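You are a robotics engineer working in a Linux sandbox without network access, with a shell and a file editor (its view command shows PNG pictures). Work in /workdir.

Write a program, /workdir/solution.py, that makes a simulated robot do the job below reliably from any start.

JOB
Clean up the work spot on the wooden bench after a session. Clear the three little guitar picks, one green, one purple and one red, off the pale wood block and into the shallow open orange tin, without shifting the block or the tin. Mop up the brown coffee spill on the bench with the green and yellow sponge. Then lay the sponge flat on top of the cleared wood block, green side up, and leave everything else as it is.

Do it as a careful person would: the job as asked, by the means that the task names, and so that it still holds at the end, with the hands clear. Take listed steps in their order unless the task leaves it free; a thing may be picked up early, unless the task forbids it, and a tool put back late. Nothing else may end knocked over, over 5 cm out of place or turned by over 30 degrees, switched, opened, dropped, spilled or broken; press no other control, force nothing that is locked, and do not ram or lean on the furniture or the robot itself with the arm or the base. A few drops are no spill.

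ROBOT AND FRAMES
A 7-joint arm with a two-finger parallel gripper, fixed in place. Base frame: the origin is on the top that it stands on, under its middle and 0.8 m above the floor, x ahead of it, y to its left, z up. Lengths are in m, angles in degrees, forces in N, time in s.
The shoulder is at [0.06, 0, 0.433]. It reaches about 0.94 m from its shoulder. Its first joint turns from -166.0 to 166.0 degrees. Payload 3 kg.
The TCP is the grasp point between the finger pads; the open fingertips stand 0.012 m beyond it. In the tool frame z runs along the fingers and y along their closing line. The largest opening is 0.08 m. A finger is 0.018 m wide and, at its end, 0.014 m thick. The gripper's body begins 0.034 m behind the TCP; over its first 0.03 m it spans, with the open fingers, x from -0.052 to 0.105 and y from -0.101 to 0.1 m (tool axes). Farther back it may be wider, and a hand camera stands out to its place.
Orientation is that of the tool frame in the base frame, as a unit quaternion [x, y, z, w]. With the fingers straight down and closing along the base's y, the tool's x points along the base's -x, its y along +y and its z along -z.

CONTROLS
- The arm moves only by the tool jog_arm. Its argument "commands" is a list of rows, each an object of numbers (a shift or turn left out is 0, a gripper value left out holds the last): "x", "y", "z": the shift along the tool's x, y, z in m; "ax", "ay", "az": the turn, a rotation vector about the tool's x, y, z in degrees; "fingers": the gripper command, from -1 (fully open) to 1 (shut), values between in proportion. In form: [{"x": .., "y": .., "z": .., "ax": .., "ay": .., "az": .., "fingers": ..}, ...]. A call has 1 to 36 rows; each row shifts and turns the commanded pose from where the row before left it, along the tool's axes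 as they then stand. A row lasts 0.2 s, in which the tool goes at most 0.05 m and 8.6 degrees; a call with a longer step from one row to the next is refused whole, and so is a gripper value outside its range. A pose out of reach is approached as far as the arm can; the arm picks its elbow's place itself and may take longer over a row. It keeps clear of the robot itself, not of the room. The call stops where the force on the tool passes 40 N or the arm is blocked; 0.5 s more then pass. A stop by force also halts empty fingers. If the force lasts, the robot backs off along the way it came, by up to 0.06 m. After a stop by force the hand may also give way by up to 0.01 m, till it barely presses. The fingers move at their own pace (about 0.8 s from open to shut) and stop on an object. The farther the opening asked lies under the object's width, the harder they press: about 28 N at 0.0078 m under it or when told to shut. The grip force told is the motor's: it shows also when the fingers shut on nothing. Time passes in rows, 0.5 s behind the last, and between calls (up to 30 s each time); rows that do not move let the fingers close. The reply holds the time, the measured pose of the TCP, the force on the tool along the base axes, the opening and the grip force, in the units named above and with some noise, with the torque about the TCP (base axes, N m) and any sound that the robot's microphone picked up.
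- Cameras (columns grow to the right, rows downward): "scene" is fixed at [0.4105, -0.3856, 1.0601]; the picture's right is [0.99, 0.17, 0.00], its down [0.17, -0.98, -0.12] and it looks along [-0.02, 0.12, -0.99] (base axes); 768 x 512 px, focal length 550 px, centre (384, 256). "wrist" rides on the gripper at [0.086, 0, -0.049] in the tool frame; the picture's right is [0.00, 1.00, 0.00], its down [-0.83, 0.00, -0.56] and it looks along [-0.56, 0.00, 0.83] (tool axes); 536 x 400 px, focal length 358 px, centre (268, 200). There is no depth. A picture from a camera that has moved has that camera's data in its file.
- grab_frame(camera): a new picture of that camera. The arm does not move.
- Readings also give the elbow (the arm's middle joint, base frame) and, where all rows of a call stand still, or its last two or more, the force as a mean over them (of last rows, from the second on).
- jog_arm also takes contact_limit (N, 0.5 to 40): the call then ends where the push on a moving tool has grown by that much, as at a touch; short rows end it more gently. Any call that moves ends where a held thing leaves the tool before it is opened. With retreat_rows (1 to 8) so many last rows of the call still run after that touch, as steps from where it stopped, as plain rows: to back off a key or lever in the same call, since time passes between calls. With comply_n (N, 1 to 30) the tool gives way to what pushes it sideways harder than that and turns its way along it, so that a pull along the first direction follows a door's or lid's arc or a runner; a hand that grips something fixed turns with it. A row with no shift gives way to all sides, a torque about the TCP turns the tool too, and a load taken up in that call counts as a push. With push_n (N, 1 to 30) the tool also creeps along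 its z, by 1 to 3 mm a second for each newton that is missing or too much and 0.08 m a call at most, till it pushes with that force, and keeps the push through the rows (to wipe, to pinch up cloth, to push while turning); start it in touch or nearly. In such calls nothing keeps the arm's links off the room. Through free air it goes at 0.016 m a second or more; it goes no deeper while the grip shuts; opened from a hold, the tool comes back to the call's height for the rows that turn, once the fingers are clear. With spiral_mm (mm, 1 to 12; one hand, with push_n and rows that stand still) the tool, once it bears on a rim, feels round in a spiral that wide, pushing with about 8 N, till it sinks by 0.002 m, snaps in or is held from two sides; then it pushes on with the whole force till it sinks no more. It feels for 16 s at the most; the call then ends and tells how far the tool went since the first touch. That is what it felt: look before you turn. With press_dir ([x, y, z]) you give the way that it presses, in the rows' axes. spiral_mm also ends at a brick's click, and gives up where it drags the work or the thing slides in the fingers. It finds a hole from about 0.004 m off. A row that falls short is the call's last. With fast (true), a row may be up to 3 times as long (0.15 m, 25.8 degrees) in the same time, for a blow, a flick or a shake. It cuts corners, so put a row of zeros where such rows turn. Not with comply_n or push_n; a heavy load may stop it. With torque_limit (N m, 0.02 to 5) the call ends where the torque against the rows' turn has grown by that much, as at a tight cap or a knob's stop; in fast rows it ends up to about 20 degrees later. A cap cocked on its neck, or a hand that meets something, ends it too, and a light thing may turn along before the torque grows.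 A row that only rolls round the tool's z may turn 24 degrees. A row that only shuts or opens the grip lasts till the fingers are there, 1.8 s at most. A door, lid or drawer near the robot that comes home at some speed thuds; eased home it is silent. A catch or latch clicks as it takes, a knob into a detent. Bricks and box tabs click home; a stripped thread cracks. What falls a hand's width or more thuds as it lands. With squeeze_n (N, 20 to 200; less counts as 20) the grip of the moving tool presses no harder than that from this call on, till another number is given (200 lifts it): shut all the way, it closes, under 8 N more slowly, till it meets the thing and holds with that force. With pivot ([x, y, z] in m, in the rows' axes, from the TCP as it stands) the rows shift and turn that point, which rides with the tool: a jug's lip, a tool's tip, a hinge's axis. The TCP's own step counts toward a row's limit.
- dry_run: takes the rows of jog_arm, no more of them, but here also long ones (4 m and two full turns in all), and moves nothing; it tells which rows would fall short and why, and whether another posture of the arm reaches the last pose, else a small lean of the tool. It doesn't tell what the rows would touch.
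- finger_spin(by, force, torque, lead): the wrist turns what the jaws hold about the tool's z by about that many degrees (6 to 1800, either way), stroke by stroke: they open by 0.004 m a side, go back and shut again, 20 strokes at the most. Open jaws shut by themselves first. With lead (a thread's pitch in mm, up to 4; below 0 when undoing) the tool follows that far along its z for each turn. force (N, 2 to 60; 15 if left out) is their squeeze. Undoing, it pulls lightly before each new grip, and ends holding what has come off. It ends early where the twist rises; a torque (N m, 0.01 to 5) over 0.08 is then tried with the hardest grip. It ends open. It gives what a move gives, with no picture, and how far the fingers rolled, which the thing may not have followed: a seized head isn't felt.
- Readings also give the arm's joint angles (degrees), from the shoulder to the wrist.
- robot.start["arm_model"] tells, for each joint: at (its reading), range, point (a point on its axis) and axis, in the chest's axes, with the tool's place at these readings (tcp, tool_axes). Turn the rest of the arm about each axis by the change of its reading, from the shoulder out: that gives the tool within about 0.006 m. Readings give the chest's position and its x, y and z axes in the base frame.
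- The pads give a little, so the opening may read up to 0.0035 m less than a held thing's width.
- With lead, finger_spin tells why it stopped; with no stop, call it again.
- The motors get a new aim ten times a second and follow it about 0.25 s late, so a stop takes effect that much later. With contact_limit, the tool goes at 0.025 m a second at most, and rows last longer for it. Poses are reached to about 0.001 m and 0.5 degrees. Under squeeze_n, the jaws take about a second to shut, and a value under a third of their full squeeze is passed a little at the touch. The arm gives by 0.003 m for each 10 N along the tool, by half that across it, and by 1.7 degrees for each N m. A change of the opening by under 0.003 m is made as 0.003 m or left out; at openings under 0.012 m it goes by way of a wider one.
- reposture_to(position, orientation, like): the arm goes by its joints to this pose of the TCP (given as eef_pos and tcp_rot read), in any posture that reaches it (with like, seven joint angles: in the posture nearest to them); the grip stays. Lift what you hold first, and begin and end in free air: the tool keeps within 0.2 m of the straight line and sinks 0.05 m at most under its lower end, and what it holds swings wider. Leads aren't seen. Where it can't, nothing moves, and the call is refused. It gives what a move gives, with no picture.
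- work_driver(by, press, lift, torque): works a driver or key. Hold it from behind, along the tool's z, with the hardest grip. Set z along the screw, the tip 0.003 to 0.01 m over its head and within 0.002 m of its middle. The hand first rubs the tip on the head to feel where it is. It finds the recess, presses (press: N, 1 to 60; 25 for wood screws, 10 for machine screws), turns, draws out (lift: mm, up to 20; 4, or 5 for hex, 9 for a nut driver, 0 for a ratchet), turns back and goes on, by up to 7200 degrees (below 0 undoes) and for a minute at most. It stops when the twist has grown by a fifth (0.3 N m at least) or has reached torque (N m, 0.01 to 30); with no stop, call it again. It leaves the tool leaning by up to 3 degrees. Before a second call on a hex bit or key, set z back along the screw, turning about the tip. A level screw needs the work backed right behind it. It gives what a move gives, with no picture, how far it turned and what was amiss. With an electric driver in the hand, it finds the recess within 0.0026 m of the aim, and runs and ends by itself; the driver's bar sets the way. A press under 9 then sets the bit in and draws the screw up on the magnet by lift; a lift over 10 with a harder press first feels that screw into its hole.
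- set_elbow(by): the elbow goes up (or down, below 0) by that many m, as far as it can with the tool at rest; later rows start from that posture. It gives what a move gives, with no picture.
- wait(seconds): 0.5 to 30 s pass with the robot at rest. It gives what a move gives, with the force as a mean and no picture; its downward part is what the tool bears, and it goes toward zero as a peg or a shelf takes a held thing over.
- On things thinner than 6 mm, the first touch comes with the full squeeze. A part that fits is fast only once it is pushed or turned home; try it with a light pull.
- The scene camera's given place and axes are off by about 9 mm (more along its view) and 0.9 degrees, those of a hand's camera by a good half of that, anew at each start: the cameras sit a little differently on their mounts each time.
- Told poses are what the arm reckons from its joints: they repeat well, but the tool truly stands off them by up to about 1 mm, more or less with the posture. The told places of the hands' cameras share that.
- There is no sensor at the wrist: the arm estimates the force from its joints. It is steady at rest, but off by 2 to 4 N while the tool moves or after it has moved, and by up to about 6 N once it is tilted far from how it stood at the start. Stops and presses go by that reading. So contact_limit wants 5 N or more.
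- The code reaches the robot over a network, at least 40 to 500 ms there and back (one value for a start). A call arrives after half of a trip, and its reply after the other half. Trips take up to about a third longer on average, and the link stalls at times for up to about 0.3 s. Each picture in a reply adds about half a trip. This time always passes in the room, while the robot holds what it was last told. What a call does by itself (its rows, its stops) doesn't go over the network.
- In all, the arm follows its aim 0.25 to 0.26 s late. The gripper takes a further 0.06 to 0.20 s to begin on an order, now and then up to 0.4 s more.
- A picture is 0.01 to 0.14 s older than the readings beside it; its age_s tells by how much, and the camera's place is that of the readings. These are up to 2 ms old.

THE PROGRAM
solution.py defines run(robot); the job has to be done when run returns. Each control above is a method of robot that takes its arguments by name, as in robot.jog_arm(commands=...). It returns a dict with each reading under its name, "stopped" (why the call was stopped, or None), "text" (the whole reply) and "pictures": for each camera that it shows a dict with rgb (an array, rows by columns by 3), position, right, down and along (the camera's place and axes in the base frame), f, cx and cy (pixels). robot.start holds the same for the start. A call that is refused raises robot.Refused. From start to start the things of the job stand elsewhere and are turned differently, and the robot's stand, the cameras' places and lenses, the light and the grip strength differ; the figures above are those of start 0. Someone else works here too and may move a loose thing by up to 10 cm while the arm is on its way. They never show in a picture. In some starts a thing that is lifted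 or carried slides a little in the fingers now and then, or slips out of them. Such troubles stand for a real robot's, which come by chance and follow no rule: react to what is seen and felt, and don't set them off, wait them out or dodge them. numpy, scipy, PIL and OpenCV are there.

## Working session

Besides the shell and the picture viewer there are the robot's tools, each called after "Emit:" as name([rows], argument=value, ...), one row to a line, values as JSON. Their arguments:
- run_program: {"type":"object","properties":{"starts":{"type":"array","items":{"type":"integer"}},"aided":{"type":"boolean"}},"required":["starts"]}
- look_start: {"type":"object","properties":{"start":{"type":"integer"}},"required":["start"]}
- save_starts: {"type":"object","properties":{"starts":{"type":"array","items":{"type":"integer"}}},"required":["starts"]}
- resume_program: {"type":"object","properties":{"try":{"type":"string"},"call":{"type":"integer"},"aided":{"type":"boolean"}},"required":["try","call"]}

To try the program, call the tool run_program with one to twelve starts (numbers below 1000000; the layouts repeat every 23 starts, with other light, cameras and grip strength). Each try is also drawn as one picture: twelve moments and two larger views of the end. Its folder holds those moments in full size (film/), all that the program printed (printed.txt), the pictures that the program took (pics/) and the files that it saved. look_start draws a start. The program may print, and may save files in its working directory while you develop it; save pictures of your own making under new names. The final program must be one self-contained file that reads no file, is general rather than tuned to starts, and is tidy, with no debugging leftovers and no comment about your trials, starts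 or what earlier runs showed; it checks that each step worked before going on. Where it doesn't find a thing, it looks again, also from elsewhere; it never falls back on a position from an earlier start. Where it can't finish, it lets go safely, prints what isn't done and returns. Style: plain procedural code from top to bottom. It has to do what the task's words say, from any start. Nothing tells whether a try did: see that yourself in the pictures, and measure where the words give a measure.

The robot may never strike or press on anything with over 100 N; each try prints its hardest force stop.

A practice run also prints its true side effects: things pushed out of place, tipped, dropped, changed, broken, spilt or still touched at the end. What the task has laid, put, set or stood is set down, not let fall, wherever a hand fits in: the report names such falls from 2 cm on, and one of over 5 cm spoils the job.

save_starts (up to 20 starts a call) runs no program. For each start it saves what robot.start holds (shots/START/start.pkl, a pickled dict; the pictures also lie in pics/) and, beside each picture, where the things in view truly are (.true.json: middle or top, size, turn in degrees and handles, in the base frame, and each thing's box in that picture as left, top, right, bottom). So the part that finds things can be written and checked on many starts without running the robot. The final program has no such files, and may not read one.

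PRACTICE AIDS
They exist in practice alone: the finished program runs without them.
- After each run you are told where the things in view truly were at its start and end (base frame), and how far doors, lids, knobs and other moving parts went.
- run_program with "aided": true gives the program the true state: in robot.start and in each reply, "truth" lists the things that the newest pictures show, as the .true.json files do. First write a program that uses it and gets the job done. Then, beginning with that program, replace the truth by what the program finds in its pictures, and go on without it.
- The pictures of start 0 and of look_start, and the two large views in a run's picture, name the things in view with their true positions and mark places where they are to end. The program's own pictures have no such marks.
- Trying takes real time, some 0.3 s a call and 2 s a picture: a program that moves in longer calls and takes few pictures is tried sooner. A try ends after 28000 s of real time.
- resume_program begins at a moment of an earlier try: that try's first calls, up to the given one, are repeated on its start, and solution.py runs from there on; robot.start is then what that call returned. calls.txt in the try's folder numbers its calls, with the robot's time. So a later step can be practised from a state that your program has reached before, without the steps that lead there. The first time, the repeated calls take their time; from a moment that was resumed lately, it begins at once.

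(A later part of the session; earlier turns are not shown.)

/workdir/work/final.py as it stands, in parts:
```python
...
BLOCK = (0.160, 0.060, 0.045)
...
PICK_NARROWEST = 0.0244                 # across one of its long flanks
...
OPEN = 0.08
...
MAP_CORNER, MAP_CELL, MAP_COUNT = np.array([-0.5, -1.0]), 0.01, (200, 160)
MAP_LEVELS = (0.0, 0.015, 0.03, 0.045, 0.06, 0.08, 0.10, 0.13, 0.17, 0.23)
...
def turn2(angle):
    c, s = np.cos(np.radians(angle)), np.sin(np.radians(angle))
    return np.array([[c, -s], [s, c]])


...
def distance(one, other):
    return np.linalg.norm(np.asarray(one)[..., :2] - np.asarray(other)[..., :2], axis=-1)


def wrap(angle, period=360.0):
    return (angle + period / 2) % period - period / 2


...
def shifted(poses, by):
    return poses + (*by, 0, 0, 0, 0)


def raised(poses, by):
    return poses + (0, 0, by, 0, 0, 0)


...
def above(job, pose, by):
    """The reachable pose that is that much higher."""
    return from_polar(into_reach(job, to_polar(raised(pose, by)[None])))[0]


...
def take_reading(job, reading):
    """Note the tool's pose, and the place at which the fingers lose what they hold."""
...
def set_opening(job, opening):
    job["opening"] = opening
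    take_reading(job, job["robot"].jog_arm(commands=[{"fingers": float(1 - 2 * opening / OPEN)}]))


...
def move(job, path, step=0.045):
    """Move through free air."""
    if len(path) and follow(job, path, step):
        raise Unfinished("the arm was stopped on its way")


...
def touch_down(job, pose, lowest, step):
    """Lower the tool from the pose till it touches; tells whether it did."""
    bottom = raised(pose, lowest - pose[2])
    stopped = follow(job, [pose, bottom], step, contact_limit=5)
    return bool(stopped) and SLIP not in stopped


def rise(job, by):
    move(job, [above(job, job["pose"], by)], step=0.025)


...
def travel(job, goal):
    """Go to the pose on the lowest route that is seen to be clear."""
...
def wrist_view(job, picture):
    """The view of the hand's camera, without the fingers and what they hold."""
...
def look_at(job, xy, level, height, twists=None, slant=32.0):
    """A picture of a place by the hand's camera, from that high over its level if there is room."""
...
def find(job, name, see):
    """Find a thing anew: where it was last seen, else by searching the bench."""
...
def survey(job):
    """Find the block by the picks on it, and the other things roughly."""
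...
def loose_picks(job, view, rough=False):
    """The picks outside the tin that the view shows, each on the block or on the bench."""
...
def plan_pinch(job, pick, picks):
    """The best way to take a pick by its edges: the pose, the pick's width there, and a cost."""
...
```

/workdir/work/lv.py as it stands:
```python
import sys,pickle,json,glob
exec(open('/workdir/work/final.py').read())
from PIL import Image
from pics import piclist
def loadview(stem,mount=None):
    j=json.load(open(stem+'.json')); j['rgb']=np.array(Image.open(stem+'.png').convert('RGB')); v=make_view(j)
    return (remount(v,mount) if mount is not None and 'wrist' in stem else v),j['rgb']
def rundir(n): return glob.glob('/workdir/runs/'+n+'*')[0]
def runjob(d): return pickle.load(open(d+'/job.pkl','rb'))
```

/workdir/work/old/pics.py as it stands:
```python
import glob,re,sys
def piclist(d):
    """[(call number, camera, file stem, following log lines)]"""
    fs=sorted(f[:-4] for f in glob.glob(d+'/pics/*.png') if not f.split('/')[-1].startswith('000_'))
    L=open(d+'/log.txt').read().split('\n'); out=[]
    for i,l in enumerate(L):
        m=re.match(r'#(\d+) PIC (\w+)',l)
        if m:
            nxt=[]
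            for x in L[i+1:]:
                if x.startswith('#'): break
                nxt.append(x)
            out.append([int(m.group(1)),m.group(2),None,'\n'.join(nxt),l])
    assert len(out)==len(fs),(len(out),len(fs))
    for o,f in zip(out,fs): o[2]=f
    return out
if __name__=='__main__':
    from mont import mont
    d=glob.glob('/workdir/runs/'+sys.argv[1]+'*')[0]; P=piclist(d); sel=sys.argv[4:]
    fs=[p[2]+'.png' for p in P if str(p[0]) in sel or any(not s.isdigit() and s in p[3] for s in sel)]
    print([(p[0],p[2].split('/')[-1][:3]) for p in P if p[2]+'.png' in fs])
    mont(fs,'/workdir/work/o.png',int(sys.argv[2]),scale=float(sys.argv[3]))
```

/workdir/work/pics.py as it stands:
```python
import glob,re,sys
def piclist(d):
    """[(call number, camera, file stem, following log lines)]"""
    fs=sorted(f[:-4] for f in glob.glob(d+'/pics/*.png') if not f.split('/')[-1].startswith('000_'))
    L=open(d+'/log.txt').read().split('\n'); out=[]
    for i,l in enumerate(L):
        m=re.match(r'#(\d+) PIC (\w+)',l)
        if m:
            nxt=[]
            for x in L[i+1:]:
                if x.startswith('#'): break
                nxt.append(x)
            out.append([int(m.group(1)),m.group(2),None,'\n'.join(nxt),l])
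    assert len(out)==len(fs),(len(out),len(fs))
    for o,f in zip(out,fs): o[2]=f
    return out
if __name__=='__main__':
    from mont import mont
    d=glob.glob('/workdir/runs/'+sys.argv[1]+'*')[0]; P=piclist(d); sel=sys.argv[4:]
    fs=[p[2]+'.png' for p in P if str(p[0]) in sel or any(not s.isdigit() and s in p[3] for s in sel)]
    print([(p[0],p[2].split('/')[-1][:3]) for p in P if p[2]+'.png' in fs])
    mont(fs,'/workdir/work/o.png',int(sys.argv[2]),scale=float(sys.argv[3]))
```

View /workdir/work/o.png

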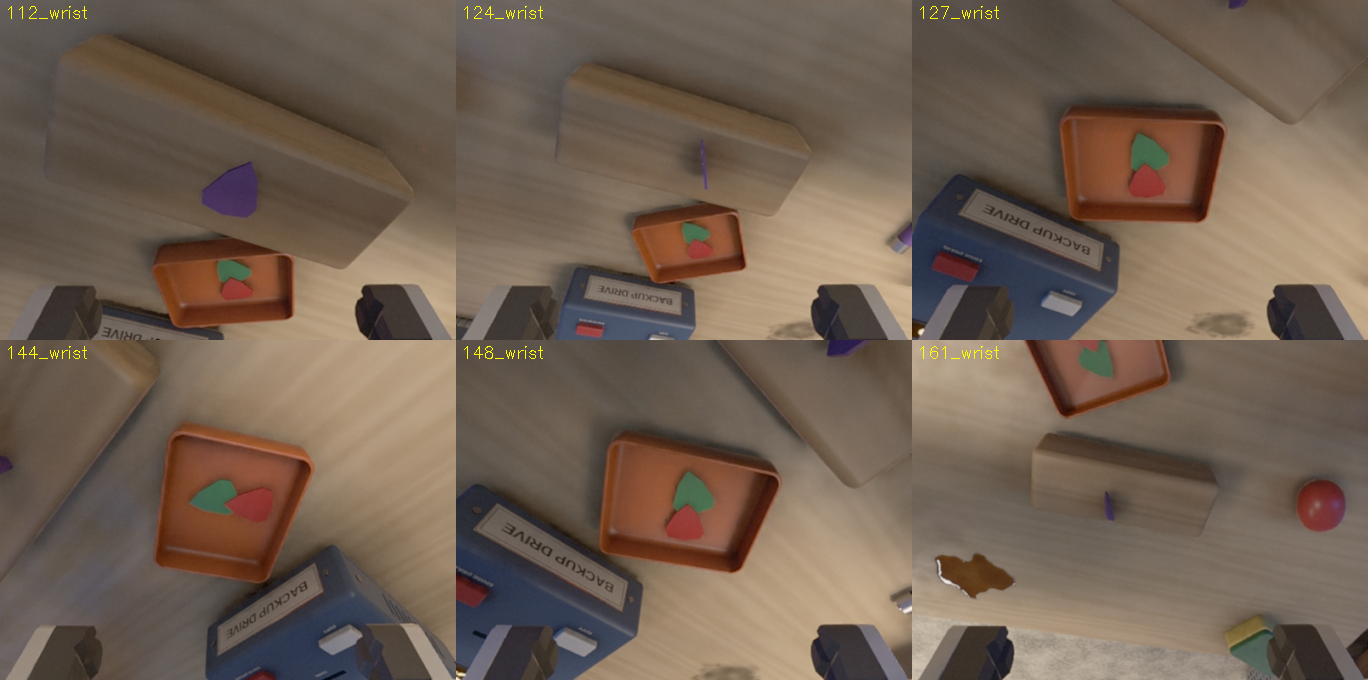

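```bash
cd /workdir/work; cat exp_drag.py; grep -A9 '>> take_pick' ../runs/017_start52/log.txt | cut -c1-200 | head -60 | grep -B3 -A4 'op 0.0208'
```

```text
def run(robot):
    robot=_R(robot)
    job = {"robot": robot, "opening": OPEN, "held": None, "left_at": None,
           "calibrated": False, "mount": np.zeros(6), "scene_shift": np.zeros(3),
           "heights": np.full(MAP_COUNT[0] * MAP_COUNT[1], MAP_LEVELS[-1]), "along_bench": None,
           "block": None, "tin": None, "sponge": None, "spill": None,
           "delivered": [], "failed": []}
    take_reading(job, robot.start); survey(job)
    picks=loose_picks(job, look_at(job, job["block"]["xy"], BLOCK[2], 0.12)); home=job['pose'].copy()
    me=max(picks,key=lambda p:-plan_pinch(job,p,picks)[2]); out=open('exp.txt','w')
    def ref():
        travel(job,home); ps=loose_picks(job,look(job)); o=sorted([p for p in ps if distance(p['xy'],me['xy'])>.015],key=lambda p:p['xy'][0])
        return np.mean([p['xy'] for p in o],0), ps
    r0,picks=ref()
    for rep in range(4):
      for lift,clear in ((0,.007),(.0003,.007),(.0006,.007),(0,.005)):
        me=min(picks,key=lambda p:distance(p['xy'],me['xy'])); pose,width,_=plan_pinch(job,me,picks)
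        travel(job,above(job,pose,.05)); picks=loose_picks(job,look(job)); me=min(picks,key=lambda p:distance(p['xy'],me['xy'])); pose,width,_=plan_pinch(job,me,picks)
        set_opening(job,width+clear); move(job,[raised(pose,.007)],step=.015)
        touch_down(job,raised(pose,.006),pose[2]-.005,.001); z0=job['pose'][2]; roll=job['pose'][5]
        job['opening']=o=(width if width>.026 else PICK_NARROWEST)-.0034
        take_reading(job,robot.jog_arm(commands=([{'z':-lift}] if lift else [])+[{'fingers':float(1-2*o/OPEN)}])); g=job['reading']['gripper_force']; z1=job['pose'][2]
        set_opening(job,width+.002+(0 if g>2 else .005)) if False else None
        rise(job,.012); g2=job['reading']['gripper_force']
        move(job,[raised(pose,.0015)],step=.004); set_opening(job,width+.007); rise(job,.03); set_opening(job,OPEN)
        r1,picks=ref(); out.write('lift %.1f clear %.0f z %.1f>%.1f roll %.2f g %.0f %.0f drag %s\n'%(lift*1000,clear*1000,z0*1000,z1*1000,roll,g,g2,np.round((r1-r0)@turn2(pose[3])*1000,1))); out.flush(); r0=r1
#39 jog_ 3  t59.6 [0.5273, 0.1349, 0.0648] y-67 p0 F [-2.0, -0.5, 0.1] op 0.0308 g 0.0 q [15, 37, 1, 134, -3, 9, -95]   
#40 jog_ 13  cont t62.0 [0.5273, 0.1344, 0.0592] y-67 p0 F [-0.9, 0.0, 1.5] op 0.0308 g 0.1 q [15, 38, 1, 134, -3, 9, -95] stopped in row 8: the force on the tool changed by as much as was aske  
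#41 jog_ 8  cont t63.7 [0.5276, 0.1345, 0.0592] y-67 p-0 F [-0.6, 0.0, 2.1] op 0.0308 g 0.1 q [15, 38, 1, 134, -3, 9, -95] stopped in row 4: the force on the tool changed by as much as was aske  
#42 jog_ 1  t64.9 [0.5275, 0.1345, 0.0592] y-67 p-0 F [-0.7, 0.0, 1.4] op 0.0208 g 0.0 q [15, 38, 1, 134, -3, 9, -95]   ['mean force: [-0.7, 0.04, 1.44]']
#43 jog_ 1  t66.1 [0.5275, 0.1345, 0.0592] y-67 p-0 F [-0.7, 0.1, 1.1] op 0.0308 g 0.1 q [15, 38, 1, 134, -3, 9, -95]   ['mean force: [-0.75, 0.02, 1.24]']
#44 jog_ 2  t67.3 [0.527, 0.1347, 0.0892] y-67 p0 F [-2.2, -0.8, 0.0] op 0.0308 g 0.0 q [14, 32, 1, 136, -4, 12, -95]   
  = take_pick  -> None (0.0s)
>> put_pick
```

```bash
cd /workdir/work; cat ../runs/020_start*/exp.txt; for s in 112 113; do grep -A5 '>> take_pick' ../runs/022_start$s/log.txt | grep -c . ; done; grep -B4 -A2 'passed its limit' ../runs/018_start65/log.txt | cut -c1-220; grep -h 'passed its limit' ../runs/022_start112/calls.txt ../runs/018_start65/calls.txt | cut -c1-600; sed -n 106,110p ../runs/022_start112/calls.txt | cut -c1-300
```

```text
lift 0.0 clear 7 z 57.3>57.3 roll 0.00 g 8 8 drag [-0.2 -0.1]
lift 0.3 clear 7 z 57.3>57.5 roll 0.03 g 8 8 drag [0.1 0.2]
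lift 0.6 clear 7 z 57.2>58.4 roll -0.06 g 8 7 drag [0.1 1.1]
lift 0.0 clear 5 z 57.3>57.3 roll 0.00 g 8 8 drag [-0.1  1.1]
lift 0.0 clear 7 z 57.4>57.4 roll 0.25 g 8 8 drag [ 0.1 -0.5]
lift 0.3 clear 7 z 57.5>57.5 roll 0.18 g 8 8 drag [-0.3 -0.2]
lift 0.6 clear 7 z 57.3>57.5 roll 0.12 g 8 8 drag [ 0.4 -0.2]
lift 0.0 clear 5 z 57.3>57.3 roll -0.02 g 8 8 drag [-0.2 -0.2]
lift 0.0 clear 7 z 57.5>57.6 roll -0.02 g 8 9 drag [0.2 0. ]
lift 0.3 clear 7 z 57.3>57.4 roll -0.14 g 8 0 drag [0.1 0.1]
lift 0.6 clear 7 z 57.2>57.6 roll 0.10 g 9 8 drag [-0.1  0.2]
lift 0.0 clear 5 z 57.3>57.3 roll 0.10 g 8 8 drag [ 0.1 -0.4]
lift 0.0 clear 7 z 57.2>57.2 roll 0.10 g 8 8 drag [-0.3 -0.3]
lift 0.3 clear 7 z 57.4>57.4 roll 0.26 g 8 8 drag [ 0.4 -0. ]
lift 0.6 clear 7 z 57.5>57.5 roll 0.06 g 8 8 drag [-0.2 -0.4]
lift 0.0 clear 5 z 57.3>57.3 roll -0.10 g 8 8 drag [-0.   0.8]
27
20
>> take_pick
#70 jog_ 1  t84.7 [0.4295, 0.1376, 0.1077] y-72 p-0 F [0.8, 2.1, -1.9] op 0.0317 g 0.0 q [20, 23, 0, 154, 1, 3, -89]   ['mean force: [0.77, 2.01, -2.0]']
#71 jog_ 3  t85.9 [0.4297, 0.1367, 0.0643] y-71 p0 F [0.4, 2.3, -0.3] op 0.0317 g 0.1 q [20, 32, 0, 150, 0, -2, -89]   
#72 jog_ 13  cont t88.6 [0.4298, 0.1371, 0.057] y-71 p0 F [0.8, 0.0, -0.8] op 0.0317 g 0.0 q [20, 33, 0, 149, 0, -3, -89] stopped in row 11: the force on the tool changed by as much as was ask  
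#73 jog_ 1  t89.5 [0.4299, 0.1372, 0.0571] y-71 p-0 F [0.0, 2.2, 0.1] op 0.0236 g 14.0 q [20, 33, 0, 149, 0, -2, -89] stopped in row 1: the force on the tool passed its limit at 40 N (the   ['mean force: [0.29, -0.22, 1.
#74 jog_ 2  t90.4 [0.4293, 0.137, 0.0871] y-71 p-0 F [-0.9, 4.0, -0.5] op 0.0236 g 14.4 q [20, 27, 0, 152, 0, 1, -88]   
  = take_pick  -> None (0.0s)
106 143.2 s jog_arm
107 146.0 s jog_arm
108 147.4 s jog_arm
109 148.5 s jog_arm
110 149.7 s jog_arm
```

```bash
cd /workdir/work
cat > exp_pinch.py <<'E'

def run(robot):
    job = {"robot": robot, "opening": OPEN, "held": None, "left_at": None,
           "calibrated": False, "mount": np.zeros(6), "scene_shift": np.zeros(3),
           "heights": np.full(MAP_COUNT[0] * MAP_COUNT[1], MAP_LEVELS[-1]), "along_bench": None,
           "block": None, "tin": None, "sponge": None, "spill": None,
           "delivered": [], "failed": []}
    out=open('exp.txt','w')
    def see():
        r=robot.grab_frame(camera='wrist'); b=[t['centre'] for t in r['truth'] if t['name']=='wood block']
        v=wrist_view(job,r['pictures']['wrist']); return loose_picks(job,v),b
    try:
        take_reading(job, robot.start); survey(job); find(job,'tin',see_tin)
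        rng=np.random.default_rng(); bad=0
        for rep in range(6):
            picks=loose_picks(job, look_at(job, job["block"]["xy"], BLOCK[2], 0.12)); picks=[p for p in picks if p['z']>0]
            picks.sort(key=lambda p:plan_pinch(job,p,picks)[2]); me=picks[rep%min(2,len(picks))]
            pose,width,_=plan_pinch(job,me,picks); travel(job,above(job,pose,.05)); picks,b0=see()
            for lift in rng.permutation([-.0007,0,.0003]*3):
                picks=[p for p in picks if p['z']>0]
                if not picks: break
                me=min(picks,key=lambda p:distance(p['xy'],me['xy'])); pose,width,_=plan_pinch(job,me,picks)
                if abs(wrap(pose[3]-job['pose'][3]))>10 or distance(pose,job['pose'])>.01:
                    travel(job,above(job,pose,.05)); picks,b0=see()
                    me=min(picks,key=lambda p:distance(p['xy'],me['xy'])); pose,width,_=plan_pinch(job,me,picks)
                pose=shifted(pose,rng.normal(0,.0008,2))
                set_opening(job,width+.007); move(job,[raised(pose,.007)],step=.015)
                touch_down(job,raised(pose,.006),pose[2]-.005,.001); z0=job['pose'][2]; roll=job['pose'][5]
                job['opening']=o=(width if width>.026 else PICK_NARROWEST)-.0034
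                r=take_reading(job,robot.jog_arm(commands=([{'z':-float(lift)}] if lift else [])+[{'fingers':float(1-2*o/OPEN)}])); g=r['gripper_force']; z1=job['pose'][2]
                rise(job,.008); g2=job['reading']['gripper_force']
                if g2>2: move(job,[raised(pose,.0015)],step=.004)
                set_opening(job,width+.007); move(job,[raised(pose,.02),above(job,pose,.05)],step=.02); set_opening(job,OPEN)
                picks,b1=see()
                d=np.round((np.array(b1[0][:2])-b0[0][:2])@turn2(pose[3])*1000,1).tolist() if b0 and b1 else None; b0=b1
                out.write('%s\n'%dict(lift=round(float(lift)*1000,1),z0=round(float(z0)*1000,1),z1=round(float(z1)*1000,1),roll=round(float(roll),2),g=g,g2=g2,op=r['opening'],stop=bool(r['stopped']),drag=d,w=round(float(width)*1000,1))); out.flush()
    except Exception as e: print(repr(e)[:100])
E
cat final.py exp_pinch.py > ../solution.py
```

```text
(no output)
```

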